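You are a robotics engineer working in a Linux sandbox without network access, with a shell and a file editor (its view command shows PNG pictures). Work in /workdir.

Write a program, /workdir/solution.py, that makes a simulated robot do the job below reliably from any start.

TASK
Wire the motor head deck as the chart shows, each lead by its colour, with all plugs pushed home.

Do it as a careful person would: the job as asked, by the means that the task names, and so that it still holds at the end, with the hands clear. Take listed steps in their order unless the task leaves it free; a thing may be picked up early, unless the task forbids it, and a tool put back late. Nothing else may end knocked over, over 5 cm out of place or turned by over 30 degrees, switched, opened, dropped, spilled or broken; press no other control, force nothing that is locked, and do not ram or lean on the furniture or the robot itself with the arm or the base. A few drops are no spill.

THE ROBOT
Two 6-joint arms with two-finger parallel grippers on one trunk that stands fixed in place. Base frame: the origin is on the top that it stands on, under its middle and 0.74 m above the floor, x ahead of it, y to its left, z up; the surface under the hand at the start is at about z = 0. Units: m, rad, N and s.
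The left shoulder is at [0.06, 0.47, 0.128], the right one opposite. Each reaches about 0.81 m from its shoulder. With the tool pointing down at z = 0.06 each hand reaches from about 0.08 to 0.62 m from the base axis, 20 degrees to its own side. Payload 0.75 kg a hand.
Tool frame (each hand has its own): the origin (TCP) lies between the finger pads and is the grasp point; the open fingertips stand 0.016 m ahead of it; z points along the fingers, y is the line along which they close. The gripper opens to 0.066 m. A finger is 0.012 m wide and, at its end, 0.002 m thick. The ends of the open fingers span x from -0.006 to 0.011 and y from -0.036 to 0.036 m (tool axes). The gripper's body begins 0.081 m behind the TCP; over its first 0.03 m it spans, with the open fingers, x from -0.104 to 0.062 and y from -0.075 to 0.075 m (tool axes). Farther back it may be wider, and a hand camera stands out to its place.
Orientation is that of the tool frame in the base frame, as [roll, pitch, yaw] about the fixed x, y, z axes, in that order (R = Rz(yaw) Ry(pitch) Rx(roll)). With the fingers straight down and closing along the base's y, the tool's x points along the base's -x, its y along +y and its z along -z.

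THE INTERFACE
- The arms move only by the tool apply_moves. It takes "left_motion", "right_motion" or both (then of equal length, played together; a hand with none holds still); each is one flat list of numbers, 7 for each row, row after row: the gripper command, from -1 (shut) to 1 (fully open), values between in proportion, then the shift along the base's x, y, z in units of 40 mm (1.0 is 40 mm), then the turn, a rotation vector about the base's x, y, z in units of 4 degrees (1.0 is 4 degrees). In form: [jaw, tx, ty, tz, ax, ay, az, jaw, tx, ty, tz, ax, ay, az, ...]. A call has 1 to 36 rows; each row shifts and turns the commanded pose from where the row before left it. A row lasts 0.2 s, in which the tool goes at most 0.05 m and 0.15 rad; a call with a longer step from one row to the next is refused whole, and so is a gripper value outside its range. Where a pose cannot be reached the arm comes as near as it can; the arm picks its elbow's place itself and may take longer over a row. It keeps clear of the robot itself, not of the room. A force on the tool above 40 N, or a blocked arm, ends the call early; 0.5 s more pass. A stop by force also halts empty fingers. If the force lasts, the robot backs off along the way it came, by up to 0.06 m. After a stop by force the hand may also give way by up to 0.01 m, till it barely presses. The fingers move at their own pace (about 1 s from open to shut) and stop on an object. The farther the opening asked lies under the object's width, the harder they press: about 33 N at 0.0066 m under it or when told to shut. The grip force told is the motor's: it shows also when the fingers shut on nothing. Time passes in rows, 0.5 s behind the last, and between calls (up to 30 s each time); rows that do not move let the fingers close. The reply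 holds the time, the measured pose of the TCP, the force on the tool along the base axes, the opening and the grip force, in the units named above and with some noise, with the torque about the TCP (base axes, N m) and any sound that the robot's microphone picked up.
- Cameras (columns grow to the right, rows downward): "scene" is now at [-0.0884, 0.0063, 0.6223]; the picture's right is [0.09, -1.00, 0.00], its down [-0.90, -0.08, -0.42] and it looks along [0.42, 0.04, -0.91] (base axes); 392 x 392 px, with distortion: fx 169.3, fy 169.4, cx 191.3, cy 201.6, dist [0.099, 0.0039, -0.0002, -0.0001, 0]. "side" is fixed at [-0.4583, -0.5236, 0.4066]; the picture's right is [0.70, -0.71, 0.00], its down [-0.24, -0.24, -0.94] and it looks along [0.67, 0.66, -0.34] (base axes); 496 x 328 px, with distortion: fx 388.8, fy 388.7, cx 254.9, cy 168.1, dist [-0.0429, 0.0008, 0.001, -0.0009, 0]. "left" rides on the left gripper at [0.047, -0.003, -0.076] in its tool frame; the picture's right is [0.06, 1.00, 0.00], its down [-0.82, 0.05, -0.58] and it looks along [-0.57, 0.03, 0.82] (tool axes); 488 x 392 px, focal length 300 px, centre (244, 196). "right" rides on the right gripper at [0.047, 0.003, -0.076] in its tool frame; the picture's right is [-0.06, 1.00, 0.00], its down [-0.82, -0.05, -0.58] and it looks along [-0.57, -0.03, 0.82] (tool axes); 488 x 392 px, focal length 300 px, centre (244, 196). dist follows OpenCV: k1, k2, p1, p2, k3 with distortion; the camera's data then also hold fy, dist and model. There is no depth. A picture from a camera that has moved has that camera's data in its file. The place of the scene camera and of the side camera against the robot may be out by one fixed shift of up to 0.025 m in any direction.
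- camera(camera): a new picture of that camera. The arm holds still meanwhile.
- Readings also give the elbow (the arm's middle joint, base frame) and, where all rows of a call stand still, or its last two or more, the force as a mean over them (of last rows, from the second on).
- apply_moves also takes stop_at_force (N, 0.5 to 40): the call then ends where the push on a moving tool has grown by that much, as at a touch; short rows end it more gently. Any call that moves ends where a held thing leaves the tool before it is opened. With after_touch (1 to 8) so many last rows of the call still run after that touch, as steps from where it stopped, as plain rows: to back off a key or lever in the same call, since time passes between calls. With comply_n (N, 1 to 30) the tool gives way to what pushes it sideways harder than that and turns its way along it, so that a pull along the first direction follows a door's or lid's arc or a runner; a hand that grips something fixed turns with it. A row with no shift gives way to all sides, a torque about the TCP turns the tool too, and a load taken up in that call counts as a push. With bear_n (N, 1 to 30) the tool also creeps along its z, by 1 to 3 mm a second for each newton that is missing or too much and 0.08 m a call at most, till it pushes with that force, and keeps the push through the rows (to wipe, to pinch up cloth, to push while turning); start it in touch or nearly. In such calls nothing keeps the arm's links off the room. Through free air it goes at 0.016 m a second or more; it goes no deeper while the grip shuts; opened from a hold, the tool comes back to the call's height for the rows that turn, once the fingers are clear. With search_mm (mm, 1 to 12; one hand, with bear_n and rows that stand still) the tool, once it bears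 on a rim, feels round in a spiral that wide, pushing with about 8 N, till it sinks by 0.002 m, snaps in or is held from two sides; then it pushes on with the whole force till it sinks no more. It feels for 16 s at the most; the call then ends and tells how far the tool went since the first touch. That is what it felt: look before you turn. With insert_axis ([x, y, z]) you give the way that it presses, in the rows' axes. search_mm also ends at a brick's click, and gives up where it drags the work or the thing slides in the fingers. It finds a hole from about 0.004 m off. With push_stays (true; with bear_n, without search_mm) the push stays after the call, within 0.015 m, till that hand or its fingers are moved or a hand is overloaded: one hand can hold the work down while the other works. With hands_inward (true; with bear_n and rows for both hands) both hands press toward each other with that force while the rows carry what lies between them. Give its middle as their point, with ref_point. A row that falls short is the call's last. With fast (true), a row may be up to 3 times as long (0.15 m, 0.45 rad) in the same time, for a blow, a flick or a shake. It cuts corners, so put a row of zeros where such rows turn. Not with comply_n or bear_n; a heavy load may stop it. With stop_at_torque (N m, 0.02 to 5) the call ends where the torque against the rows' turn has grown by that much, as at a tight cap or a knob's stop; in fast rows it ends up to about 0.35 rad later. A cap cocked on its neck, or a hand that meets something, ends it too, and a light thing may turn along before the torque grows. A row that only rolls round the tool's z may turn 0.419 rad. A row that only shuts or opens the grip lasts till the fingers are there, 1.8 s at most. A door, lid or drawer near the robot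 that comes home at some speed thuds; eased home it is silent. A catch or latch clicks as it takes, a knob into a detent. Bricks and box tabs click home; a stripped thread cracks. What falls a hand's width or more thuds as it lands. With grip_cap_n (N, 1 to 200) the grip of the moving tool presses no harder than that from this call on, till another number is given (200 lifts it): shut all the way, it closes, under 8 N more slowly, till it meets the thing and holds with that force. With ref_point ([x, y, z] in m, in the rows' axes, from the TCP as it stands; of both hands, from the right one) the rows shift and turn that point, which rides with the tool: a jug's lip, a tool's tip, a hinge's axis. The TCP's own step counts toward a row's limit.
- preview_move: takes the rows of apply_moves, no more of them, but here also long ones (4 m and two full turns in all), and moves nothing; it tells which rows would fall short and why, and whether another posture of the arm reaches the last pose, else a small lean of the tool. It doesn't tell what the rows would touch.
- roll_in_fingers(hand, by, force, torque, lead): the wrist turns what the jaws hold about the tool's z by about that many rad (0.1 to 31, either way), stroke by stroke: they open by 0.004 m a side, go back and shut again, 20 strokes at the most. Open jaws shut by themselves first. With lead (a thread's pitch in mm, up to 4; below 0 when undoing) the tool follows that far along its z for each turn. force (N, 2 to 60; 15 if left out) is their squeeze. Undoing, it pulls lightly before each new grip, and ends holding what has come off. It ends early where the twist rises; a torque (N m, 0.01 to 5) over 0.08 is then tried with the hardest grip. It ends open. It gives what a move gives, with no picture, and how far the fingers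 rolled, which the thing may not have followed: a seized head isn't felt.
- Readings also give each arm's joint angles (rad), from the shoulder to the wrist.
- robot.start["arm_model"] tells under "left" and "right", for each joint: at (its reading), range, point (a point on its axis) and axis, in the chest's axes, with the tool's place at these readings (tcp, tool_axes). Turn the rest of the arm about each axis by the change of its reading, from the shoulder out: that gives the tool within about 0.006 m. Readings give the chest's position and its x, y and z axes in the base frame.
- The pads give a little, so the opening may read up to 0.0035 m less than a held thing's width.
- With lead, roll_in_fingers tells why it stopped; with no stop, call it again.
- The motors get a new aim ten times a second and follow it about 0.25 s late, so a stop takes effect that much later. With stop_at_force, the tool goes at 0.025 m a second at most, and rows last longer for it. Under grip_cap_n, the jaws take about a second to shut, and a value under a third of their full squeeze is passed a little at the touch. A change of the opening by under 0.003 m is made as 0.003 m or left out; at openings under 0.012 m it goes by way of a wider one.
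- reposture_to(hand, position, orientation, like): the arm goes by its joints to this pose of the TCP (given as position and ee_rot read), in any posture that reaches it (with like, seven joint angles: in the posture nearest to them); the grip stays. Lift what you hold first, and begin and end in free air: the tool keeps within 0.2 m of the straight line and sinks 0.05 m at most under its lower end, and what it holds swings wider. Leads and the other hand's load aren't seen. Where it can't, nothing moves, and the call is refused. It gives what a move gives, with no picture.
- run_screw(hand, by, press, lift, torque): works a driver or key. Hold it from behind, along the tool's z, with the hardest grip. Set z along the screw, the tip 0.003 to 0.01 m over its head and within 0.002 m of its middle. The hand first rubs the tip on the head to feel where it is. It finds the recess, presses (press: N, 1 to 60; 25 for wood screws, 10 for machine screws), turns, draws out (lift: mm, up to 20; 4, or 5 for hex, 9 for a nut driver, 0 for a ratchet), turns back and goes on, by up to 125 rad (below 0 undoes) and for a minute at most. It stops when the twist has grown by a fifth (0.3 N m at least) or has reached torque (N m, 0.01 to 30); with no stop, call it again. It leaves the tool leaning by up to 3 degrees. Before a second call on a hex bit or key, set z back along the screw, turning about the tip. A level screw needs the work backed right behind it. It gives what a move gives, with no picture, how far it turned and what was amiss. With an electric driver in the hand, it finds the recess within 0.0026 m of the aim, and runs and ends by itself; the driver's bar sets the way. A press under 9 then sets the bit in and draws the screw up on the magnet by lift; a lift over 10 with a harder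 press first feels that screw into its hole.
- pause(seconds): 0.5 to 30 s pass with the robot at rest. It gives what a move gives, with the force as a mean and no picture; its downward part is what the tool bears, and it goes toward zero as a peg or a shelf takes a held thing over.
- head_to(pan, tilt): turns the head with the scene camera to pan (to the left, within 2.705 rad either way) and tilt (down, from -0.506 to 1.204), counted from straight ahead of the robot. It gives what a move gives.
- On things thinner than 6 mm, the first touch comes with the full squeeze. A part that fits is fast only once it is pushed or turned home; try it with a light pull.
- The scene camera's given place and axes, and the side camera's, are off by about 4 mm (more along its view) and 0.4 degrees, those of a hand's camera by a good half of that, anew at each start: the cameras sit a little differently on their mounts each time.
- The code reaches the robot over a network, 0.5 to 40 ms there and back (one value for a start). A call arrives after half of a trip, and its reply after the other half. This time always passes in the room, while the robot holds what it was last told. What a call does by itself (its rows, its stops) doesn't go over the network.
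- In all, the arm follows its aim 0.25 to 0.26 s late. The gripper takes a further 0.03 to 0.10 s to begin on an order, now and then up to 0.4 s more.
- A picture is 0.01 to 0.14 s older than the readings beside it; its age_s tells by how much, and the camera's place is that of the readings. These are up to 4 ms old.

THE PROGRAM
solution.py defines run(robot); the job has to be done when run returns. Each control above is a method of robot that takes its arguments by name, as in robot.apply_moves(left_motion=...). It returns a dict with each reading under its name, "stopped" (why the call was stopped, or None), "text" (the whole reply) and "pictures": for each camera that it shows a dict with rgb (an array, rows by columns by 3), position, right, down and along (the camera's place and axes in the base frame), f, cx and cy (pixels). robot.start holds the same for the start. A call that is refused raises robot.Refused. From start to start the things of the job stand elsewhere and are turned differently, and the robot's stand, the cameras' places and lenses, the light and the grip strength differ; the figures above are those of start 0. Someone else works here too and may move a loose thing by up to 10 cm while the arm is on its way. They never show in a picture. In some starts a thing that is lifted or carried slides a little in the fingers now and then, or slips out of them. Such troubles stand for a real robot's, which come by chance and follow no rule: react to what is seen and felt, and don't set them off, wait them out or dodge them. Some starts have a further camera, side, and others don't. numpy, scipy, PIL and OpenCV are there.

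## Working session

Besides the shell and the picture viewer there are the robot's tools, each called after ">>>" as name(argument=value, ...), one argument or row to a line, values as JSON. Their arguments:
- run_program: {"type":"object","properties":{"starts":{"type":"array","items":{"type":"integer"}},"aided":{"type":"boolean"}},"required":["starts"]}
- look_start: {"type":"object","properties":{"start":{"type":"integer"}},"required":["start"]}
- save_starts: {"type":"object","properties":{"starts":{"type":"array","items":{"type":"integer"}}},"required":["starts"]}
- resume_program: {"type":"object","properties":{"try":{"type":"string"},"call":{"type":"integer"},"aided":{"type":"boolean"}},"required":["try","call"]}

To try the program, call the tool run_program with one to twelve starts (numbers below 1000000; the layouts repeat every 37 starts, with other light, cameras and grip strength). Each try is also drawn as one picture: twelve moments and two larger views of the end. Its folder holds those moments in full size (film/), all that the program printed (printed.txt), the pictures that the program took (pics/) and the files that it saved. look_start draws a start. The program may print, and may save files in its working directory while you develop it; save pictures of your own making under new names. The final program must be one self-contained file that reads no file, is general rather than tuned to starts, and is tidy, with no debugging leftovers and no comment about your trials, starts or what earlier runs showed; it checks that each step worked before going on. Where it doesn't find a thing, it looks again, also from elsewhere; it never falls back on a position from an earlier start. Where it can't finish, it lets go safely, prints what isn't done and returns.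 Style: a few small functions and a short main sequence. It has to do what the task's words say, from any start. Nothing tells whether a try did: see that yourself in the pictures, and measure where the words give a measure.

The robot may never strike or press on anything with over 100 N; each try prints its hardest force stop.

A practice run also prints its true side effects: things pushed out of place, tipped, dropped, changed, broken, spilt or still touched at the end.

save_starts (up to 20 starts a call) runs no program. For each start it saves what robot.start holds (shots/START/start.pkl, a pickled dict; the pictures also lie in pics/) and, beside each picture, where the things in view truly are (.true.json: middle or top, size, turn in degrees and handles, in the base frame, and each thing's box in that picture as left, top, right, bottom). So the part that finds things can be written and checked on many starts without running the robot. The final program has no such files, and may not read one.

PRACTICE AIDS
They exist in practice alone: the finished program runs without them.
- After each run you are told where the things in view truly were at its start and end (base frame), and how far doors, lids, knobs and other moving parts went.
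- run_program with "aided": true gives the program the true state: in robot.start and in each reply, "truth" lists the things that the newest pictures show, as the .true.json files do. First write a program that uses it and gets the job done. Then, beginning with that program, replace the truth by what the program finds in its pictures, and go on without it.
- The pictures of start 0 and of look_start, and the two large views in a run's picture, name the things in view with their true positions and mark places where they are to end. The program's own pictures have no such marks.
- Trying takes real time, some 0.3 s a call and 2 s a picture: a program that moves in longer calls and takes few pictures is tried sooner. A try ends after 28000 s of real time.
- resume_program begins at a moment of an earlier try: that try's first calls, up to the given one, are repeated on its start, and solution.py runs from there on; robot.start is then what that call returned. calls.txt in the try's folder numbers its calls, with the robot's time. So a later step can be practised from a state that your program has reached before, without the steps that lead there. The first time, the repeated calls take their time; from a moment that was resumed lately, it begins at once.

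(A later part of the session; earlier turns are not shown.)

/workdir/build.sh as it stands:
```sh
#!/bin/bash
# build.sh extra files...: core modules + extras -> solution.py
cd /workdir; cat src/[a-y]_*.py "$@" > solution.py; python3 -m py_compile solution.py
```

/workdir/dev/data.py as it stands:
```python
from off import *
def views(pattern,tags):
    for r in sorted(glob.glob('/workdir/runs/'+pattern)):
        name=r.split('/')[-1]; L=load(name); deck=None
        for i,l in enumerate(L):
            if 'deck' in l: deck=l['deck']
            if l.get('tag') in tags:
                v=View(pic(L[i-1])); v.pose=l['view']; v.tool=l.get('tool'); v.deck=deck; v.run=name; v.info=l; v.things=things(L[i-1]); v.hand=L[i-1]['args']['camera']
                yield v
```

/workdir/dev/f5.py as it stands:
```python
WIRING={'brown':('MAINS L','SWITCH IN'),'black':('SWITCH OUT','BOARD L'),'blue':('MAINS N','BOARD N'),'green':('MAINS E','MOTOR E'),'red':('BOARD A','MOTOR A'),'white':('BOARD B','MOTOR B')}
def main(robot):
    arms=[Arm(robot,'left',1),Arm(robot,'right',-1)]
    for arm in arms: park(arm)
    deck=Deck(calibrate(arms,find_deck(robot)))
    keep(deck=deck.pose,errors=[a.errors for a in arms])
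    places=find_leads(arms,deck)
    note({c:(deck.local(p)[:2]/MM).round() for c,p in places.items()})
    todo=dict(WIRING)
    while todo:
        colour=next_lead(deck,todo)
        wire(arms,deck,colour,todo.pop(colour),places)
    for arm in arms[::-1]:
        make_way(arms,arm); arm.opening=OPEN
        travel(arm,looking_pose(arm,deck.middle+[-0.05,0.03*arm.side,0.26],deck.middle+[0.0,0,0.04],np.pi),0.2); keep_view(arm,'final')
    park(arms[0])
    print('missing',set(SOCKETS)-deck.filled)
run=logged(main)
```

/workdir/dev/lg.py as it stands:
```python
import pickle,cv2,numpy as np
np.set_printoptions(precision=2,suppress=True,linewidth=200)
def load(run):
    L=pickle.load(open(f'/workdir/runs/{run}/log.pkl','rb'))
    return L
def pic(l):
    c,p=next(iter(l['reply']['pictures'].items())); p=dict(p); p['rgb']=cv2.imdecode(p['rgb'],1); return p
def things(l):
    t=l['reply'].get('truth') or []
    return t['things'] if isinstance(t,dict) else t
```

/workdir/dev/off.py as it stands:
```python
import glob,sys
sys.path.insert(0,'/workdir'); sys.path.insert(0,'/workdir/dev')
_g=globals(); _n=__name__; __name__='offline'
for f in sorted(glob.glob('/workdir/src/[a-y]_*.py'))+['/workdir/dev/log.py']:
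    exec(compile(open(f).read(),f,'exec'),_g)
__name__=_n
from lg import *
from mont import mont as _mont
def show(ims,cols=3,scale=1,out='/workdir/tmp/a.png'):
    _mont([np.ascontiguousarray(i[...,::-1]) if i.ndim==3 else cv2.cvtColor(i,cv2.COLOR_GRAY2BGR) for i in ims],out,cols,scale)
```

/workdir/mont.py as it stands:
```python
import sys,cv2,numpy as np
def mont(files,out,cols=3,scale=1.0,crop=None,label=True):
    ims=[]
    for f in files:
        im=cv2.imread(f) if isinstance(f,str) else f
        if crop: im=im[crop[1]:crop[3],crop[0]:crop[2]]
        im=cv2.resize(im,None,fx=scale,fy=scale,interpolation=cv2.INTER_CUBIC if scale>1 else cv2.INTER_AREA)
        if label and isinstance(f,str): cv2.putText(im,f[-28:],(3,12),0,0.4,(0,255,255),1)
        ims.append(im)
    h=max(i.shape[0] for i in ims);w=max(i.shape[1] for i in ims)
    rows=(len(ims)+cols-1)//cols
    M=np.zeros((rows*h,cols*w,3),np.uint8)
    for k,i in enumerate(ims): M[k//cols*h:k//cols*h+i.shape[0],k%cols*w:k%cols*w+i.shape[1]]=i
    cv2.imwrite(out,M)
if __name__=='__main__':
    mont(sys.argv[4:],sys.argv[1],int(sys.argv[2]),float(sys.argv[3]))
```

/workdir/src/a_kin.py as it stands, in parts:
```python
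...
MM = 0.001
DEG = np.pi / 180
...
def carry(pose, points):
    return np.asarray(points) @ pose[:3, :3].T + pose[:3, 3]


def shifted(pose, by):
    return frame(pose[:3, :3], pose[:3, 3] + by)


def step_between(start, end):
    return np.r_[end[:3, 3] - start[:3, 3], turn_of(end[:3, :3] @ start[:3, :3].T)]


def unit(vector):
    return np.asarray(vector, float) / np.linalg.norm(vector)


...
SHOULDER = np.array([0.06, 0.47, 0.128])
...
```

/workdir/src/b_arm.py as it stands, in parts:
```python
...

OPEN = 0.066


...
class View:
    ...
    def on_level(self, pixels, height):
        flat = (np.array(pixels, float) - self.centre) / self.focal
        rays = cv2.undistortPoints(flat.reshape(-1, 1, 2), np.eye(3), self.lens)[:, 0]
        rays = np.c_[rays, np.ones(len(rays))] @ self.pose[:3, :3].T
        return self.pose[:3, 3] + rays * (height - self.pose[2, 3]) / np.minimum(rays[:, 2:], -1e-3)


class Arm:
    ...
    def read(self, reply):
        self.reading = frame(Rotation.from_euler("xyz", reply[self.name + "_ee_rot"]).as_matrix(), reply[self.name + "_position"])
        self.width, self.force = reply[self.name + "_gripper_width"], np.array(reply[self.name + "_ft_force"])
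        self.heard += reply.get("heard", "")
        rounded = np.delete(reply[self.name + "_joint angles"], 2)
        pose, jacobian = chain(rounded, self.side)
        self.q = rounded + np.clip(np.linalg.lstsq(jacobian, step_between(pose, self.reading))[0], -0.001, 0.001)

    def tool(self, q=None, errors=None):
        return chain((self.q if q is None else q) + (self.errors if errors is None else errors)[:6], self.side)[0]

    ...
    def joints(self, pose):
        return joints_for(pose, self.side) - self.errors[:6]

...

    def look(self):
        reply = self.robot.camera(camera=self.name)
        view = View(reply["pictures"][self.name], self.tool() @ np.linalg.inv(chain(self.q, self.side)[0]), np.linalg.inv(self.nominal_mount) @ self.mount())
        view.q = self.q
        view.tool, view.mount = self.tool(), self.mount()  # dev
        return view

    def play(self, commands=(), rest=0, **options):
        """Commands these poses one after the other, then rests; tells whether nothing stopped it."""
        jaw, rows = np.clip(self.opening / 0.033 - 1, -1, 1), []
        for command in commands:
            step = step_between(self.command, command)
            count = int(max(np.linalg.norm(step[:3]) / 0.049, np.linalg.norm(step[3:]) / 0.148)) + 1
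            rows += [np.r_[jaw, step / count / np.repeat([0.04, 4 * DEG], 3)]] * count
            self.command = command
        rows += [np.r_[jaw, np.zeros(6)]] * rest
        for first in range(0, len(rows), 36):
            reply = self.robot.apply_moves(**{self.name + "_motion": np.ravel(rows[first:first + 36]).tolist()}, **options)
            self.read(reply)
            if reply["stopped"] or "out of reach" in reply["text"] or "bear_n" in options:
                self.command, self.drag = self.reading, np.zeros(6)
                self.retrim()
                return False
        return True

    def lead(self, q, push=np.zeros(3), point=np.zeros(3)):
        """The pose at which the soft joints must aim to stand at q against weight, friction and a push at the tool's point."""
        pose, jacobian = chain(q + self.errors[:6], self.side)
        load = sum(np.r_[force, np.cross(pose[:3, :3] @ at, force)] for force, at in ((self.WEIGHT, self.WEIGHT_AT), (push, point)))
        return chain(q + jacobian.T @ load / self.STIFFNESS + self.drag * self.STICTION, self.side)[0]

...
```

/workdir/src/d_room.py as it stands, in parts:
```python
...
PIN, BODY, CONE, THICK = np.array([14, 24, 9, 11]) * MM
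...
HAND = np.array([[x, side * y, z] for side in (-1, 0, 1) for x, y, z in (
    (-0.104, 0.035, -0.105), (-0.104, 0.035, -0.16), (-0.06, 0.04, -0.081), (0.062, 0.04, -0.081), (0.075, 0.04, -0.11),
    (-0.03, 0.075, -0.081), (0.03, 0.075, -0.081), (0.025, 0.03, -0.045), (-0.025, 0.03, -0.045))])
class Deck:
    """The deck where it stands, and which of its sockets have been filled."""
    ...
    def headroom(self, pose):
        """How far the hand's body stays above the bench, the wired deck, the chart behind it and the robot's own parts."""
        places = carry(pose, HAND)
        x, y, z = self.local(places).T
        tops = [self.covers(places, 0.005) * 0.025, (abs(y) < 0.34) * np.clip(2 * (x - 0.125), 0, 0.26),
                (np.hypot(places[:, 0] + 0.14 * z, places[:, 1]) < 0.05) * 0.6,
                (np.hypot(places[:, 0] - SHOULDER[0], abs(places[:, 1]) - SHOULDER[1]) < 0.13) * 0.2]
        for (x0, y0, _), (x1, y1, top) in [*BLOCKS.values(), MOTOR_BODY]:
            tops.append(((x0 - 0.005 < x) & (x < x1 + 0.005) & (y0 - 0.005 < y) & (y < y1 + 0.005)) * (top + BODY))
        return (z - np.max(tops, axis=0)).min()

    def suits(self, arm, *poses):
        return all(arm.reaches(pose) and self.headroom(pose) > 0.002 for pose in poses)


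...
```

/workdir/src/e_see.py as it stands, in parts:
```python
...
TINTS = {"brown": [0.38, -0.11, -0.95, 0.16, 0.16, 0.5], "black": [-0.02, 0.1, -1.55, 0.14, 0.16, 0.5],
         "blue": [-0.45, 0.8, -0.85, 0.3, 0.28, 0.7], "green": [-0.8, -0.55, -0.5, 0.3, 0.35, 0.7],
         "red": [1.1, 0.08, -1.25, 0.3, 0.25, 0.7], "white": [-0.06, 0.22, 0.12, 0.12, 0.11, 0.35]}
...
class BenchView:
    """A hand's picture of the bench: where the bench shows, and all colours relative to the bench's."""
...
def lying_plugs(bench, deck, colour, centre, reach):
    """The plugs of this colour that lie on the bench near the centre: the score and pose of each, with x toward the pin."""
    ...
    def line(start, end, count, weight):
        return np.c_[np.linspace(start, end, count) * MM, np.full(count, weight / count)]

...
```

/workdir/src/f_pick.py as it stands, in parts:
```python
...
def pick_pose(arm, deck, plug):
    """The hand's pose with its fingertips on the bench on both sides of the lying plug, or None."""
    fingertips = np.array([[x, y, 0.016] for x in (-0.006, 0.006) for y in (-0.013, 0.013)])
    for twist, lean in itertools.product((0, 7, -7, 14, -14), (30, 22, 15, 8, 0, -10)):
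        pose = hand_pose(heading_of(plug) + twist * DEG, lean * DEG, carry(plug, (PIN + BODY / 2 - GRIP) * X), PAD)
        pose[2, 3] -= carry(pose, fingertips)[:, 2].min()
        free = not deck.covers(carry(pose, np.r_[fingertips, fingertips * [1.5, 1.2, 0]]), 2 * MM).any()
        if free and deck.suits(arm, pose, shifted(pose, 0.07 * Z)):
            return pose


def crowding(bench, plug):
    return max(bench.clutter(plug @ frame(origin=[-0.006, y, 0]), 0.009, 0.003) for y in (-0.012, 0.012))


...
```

```bash
cd /workdir/dev && cat > t18.py <<'EOF'
from off import *
P=pickle.load(open('/workdir/runs/019_start0/probe.pkl','rb'))
im=np.full((800,1600,3),255,'u1')
rows=[]
for side,pose,text in P:
    ok='every' in text
    h=carry(pose,HAND); d=np.hypot(h[:,0]-0.06,abs(h[:,1])-0.47)
    r=np.hypot(pose[0,3]-0.06,abs(pose[1,3])-0.47)
    rows.append((ok,d.min(),r,'body' in text, 'row 3' in text and 'row 2' not in text and 'row 1' not in text))
    x,y=pose[0,3],abs(pose[1,3])
    c=(0,160,0) if ok else (255,0,0)
    p=(int(700-(y-0.2)*2000+100*0),int(600-x*2000))
    lean=np.arcsin(pose[2,0])/DEG
    p=(p[0]+(800 if lean>18 else 0),p[1])
    cv2.circle(im,p,4,c,-1); hd=pose[:2,0]*[1,side]; cv2.line(im,p,(int(p[0]-hd[1]*25),int(p[1]-hd[0]*25)),c,1)
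rows=np.array(rows)
for lo in np.arange(0.02,0.2,0.01):
    m=(rows[:,1]>=lo)&(rows[:,1]<lo+0.01); print(lo.round(2),m.sum(),rows[m,0].sum())
for lo in np.arange(0.1,0.24,0.01):
    m=(rows[:,2]>=lo)&(rows[:,2]<lo+0.01); print('r',lo.round(2),m.sum(),rows[m,0].sum())
for o in (0,800): cv2.circle(im,(int(700-0.27*2000)+o,int(600-120)),220,(0,0,0),1)
show([im],1,1)
EOF
python3 t18.py
```

```text
0.02 3 0.0
0.03 20 0.0
0.04 24 0.0
0.05 23 1.0
0.06 30 1.0
0.07 35 5.0
0.08 39 3.0
0.09 29 13.0
0.1 50 35.0
0.11 38 33.0
0.12 28 27.0
0.13 30 30.0
0.14 30 30.0
0.15 39 39.0
0.16 25 25.0
0.17 22 22.0
0.18 8 8.0
0.19 10 10.0
r 0.1 0 0.0
r 0.11 35 0.0
r 0.12 37 0.0
r 0.13 31 3.0
r 0.14 38 12.0
r 0.15 36 3.0
r 0.16 41 21.0
r 0.17 37 23.0
r 0.18 38 35.0
r 0.19 40 39.0
r 0.2 37 33.0
r 0.21 36 36.0
r 0.22 49 46.0
r 0.23 32 32.0
```

View /workdir/tmp/a.png

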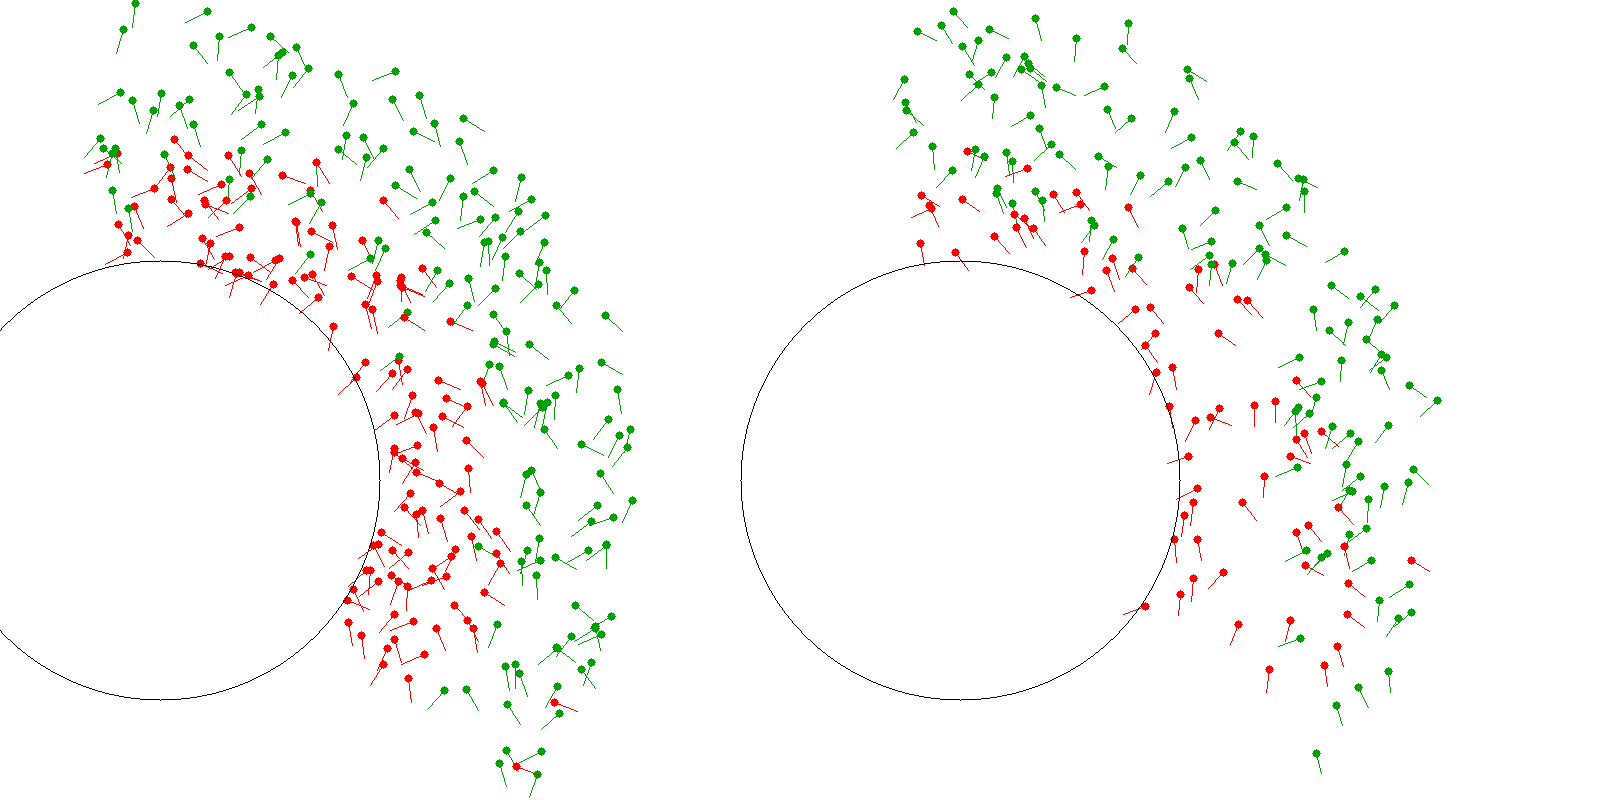

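```bash
cd /workdir && python3 - <<'EOF'
import re
p='src/b_arm.py'; s=open(p).read()
s=s.replace('''OPEN = 0.066
''','''OPEN, ROW = 0.066, np.repeat([0.04, 4 * DEG], 3)
''')
s=s.replace("step / count / np.repeat([0.04, 4 * DEG], 3)","step / count / ROW")
s=s.replace('''    def look(self):''','''    def clears_itself(self, *poses):
        commands = [self.command, *(self.lead(self.joints(shifted(pose, 0.004 * unit(self.shoulder - pose[:3, 3])))) for pose in poses)]
        rows = [np.r_[-0.3, step_between(*pair) / ROW] for pair in zip(commands, commands[1:])]
        return "body" not in self.robot.preview_move(**{self.name + "_motion": np.ravel(rows).tolist()})["text"]

    def look(self):''')
open(p,'w').write(s)
p='src/d_room.py'; s=open(p).read()
s=s.replace("- SHOULDER[1]) < 0.13) * 0.2]","- SHOULDER[1]) < 0.085) * 0.2]")
open(p,'w').write(s)
p='src/f_pick.py'; s=open(p).read()
s=s.replace("if free and deck.suits(arm, pose, shifted(pose, 0.07 * Z)):","if free and deck.suits(arm, pose, shifted(pose, 0.07 * Z)) and arm.clears_itself(shifted(pose, 0.15 * Z), shifted(pose, 0.07 * Z), pose):")
open(p,'w').write(s)
EOF
cd dev && cat > t19.py <<'EOF'
from data import *
import time
n=0
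for v in views('018*',['survey','hover']):
    deck=Deck(v.deck); t=time.time(); b=BenchView(v,deck); t1=time.time()-t
    mid=v.on_level([v.centre],THICK/2)[0]; out=[]
    cols=list(TINTS) if v.info['tag']=='survey' else [v.info['colour']]
    for c in cols:
        for s,p in lying_plugs(b,deck,c,mid if v.info['tag']=='survey' else v.tool[:3,3]*[1,1,0]+THICK/2*Z,0.21 if v.info['tag']=='survey' else 0.03):
            T=[t for t in v.things if t['name']==c+' bullet plug']
            e=min((np.linalg.norm(np.array(t['centre'])[:2]-p[:2,3]) for t in T),default=np.nan)
            out.append('%s %.2f e%.0f cr%.2f'%(c,s,e/MM,crowding(b,p)))
    print(v.run,v.info['tag'],'%.2f %.2f'%(t1,time.time()-t),out)
    n+=1
    if n>30: break
EOF
python3 t19.py
```

```text
018_start2 survey 0.09 0.96 ['brown 0.93 e2 cr0.00', 'brown 0.93 e1 cr0.00', 'green 0.90 e2 cr0.00']
018_start2 survey 0.09 0.98 ['brown 0.94 e1 cr0.00', 'brown 0.83 e0 cr0.00', 'blue 0.91 e2 cr0.00', 'blue 0.85 e4 cr0.06', 'green 0.84 e3 cr0.00']
018_start2 survey 0.08 0.84 ['blue 0.93 e1 cr0.00', 'blue 0.93 e2 cr0.00']
018_start2 survey 0.07 0.82 ['blue 0.92 e3 cr0.00', 'blue 0.92 e3 cr0.03', 'green 0.93 e4 cr0.00']
018_start2 survey 0.06 0.76 ['black 0.88 e2 cr0.00', 'red 0.91 e4 cr0.00', 'white 0.85 enan cr0.00']
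018_start2 survey 0.06 0.92 ['black 0.87 e3 cr0.00', 'black 0.85 e2 cr0.00', 'red 0.93 e3 cr0.00', 'red 0.91 e4 cr0.00', 'white 0.87 enan cr0.00']
018_start2 survey 0.07 0.91 ['white 0.91 enan cr0.00', 'white 0.88 enan cr0.05']
018_start2 survey 0.08 1.05 ['red 0.93 e3 cr0.00', 'red 0.92 e3 cr0.00', 'white 0.88 enan cr0.00', 'white 0.88 enan cr0.00']
018_start2 survey 0.07 0.91 ['brown 0.82 e1 cr0.00', 'blue 0.92 e2 cr0.00', 'blue 0.90 e3 cr0.00', 'green 0.95 e2 cr0.00', 'green 0.94 e2 cr0.00']
018_start2 hover 0.09 0.12 ['green 0.92 e3 cr0.00']
018_start2 survey 0.08 0.98 ['brown 0.76 e2 cr0.00', 'blue 0.92 e3 cr0.00', 'blue 0.90 e3 cr0.00', 'green 0.84 e3 cr0.14']
018_start2 hover 0.07 0.10 ['green 0.82 e3 cr0.38']
018_start2 survey 0.08 0.94 ['brown 0.93 e0 cr0.00', 'brown 0.88 e1 cr0.00', 'blue 0.90 e2 cr0.00', 'blue 0.88 e3 cr0.09']
018_start2 hover 0.08 0.13 ['brown 0.92 e1 cr0.00', 'brown 0.88 e2 cr0.00']
018_start2 survey 0.08 0.96 ['brown 0.94 e2 cr0.00', 'blue 0.89 e2 cr0.09']
018_start2 hover 0.07 0.10 ['brown 0.92 e2 cr0.00']
018_start2 survey 0.07 0.96 ['black 0.92 e2 cr0.00', 'black 0.91 e2 cr0.00']
018_start2 hover 0.07 0.13 ['black 0.86 e3 cr0.00', 'black 0.73 e4 cr0.03']
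018_start2 survey 0.08 0.96 ['black 0.73 e2 cr0.04']
018_start2 hover 0.08 0.11 []
018_start2 survey 0.08 1.01 ['black 0.70 e4 cr0.32', 'red 0.89 e4 cr0.02', 'red 0.84 e5 cr0.14']
018_start2 survey 0.08 0.97 ['red 0.93 e4 cr0.00', 'red 0.90 e4 cr0.07', 'white 0.89 enan cr0.00']
018_start2 survey 0.07 0.98 ['black 0.70 e2 cr0.05', 'red 0.91 e4 cr0.00', 'white 0.88 enan cr0.00']
018_start2 survey 0.07 0.99 ['black 0.75 e5 cr0.05', 'white 0.89 enan cr0.00']
018_start2 survey 0.08 0.98 ['red 0.93 e3 cr0.00', 'red 0.92 e3 cr0.00', 'white 0.89 enan cr0.00', 'white 0.88 enan cr0.00']
018_start2 survey 0.08 0.94 ['blue 0.90 e2 cr0.00', 'blue 0.90 e3 cr0.05']
018_start2 survey 0.07 0.92 []
018_start2 survey 0.08 0.97 ['blue 0.94 e2 cr0.00', 'blue 0.93 e2 cr0.00']
018_start2 survey 0.08 0.94 ['blue 0.92 e3 cr0.00', 'blue 0.92 e2 cr0.00']
018_start2 survey 0.08 0.98 ['black 0.69 e3 cr0.10', 'red 0.88 e4 cr0.08', 'red 0.82 e4 cr0.18']
018_start2 survey 0.08 1.03 ['red 0.92 e3 cr0.00', 'red 0.90 e4 cr0.02', 'white 0.88 enan cr0.00']
```

```bash
cd /workdir && ./build.sh dev/log.py dev/f5.py
```

```text
(no output)
```

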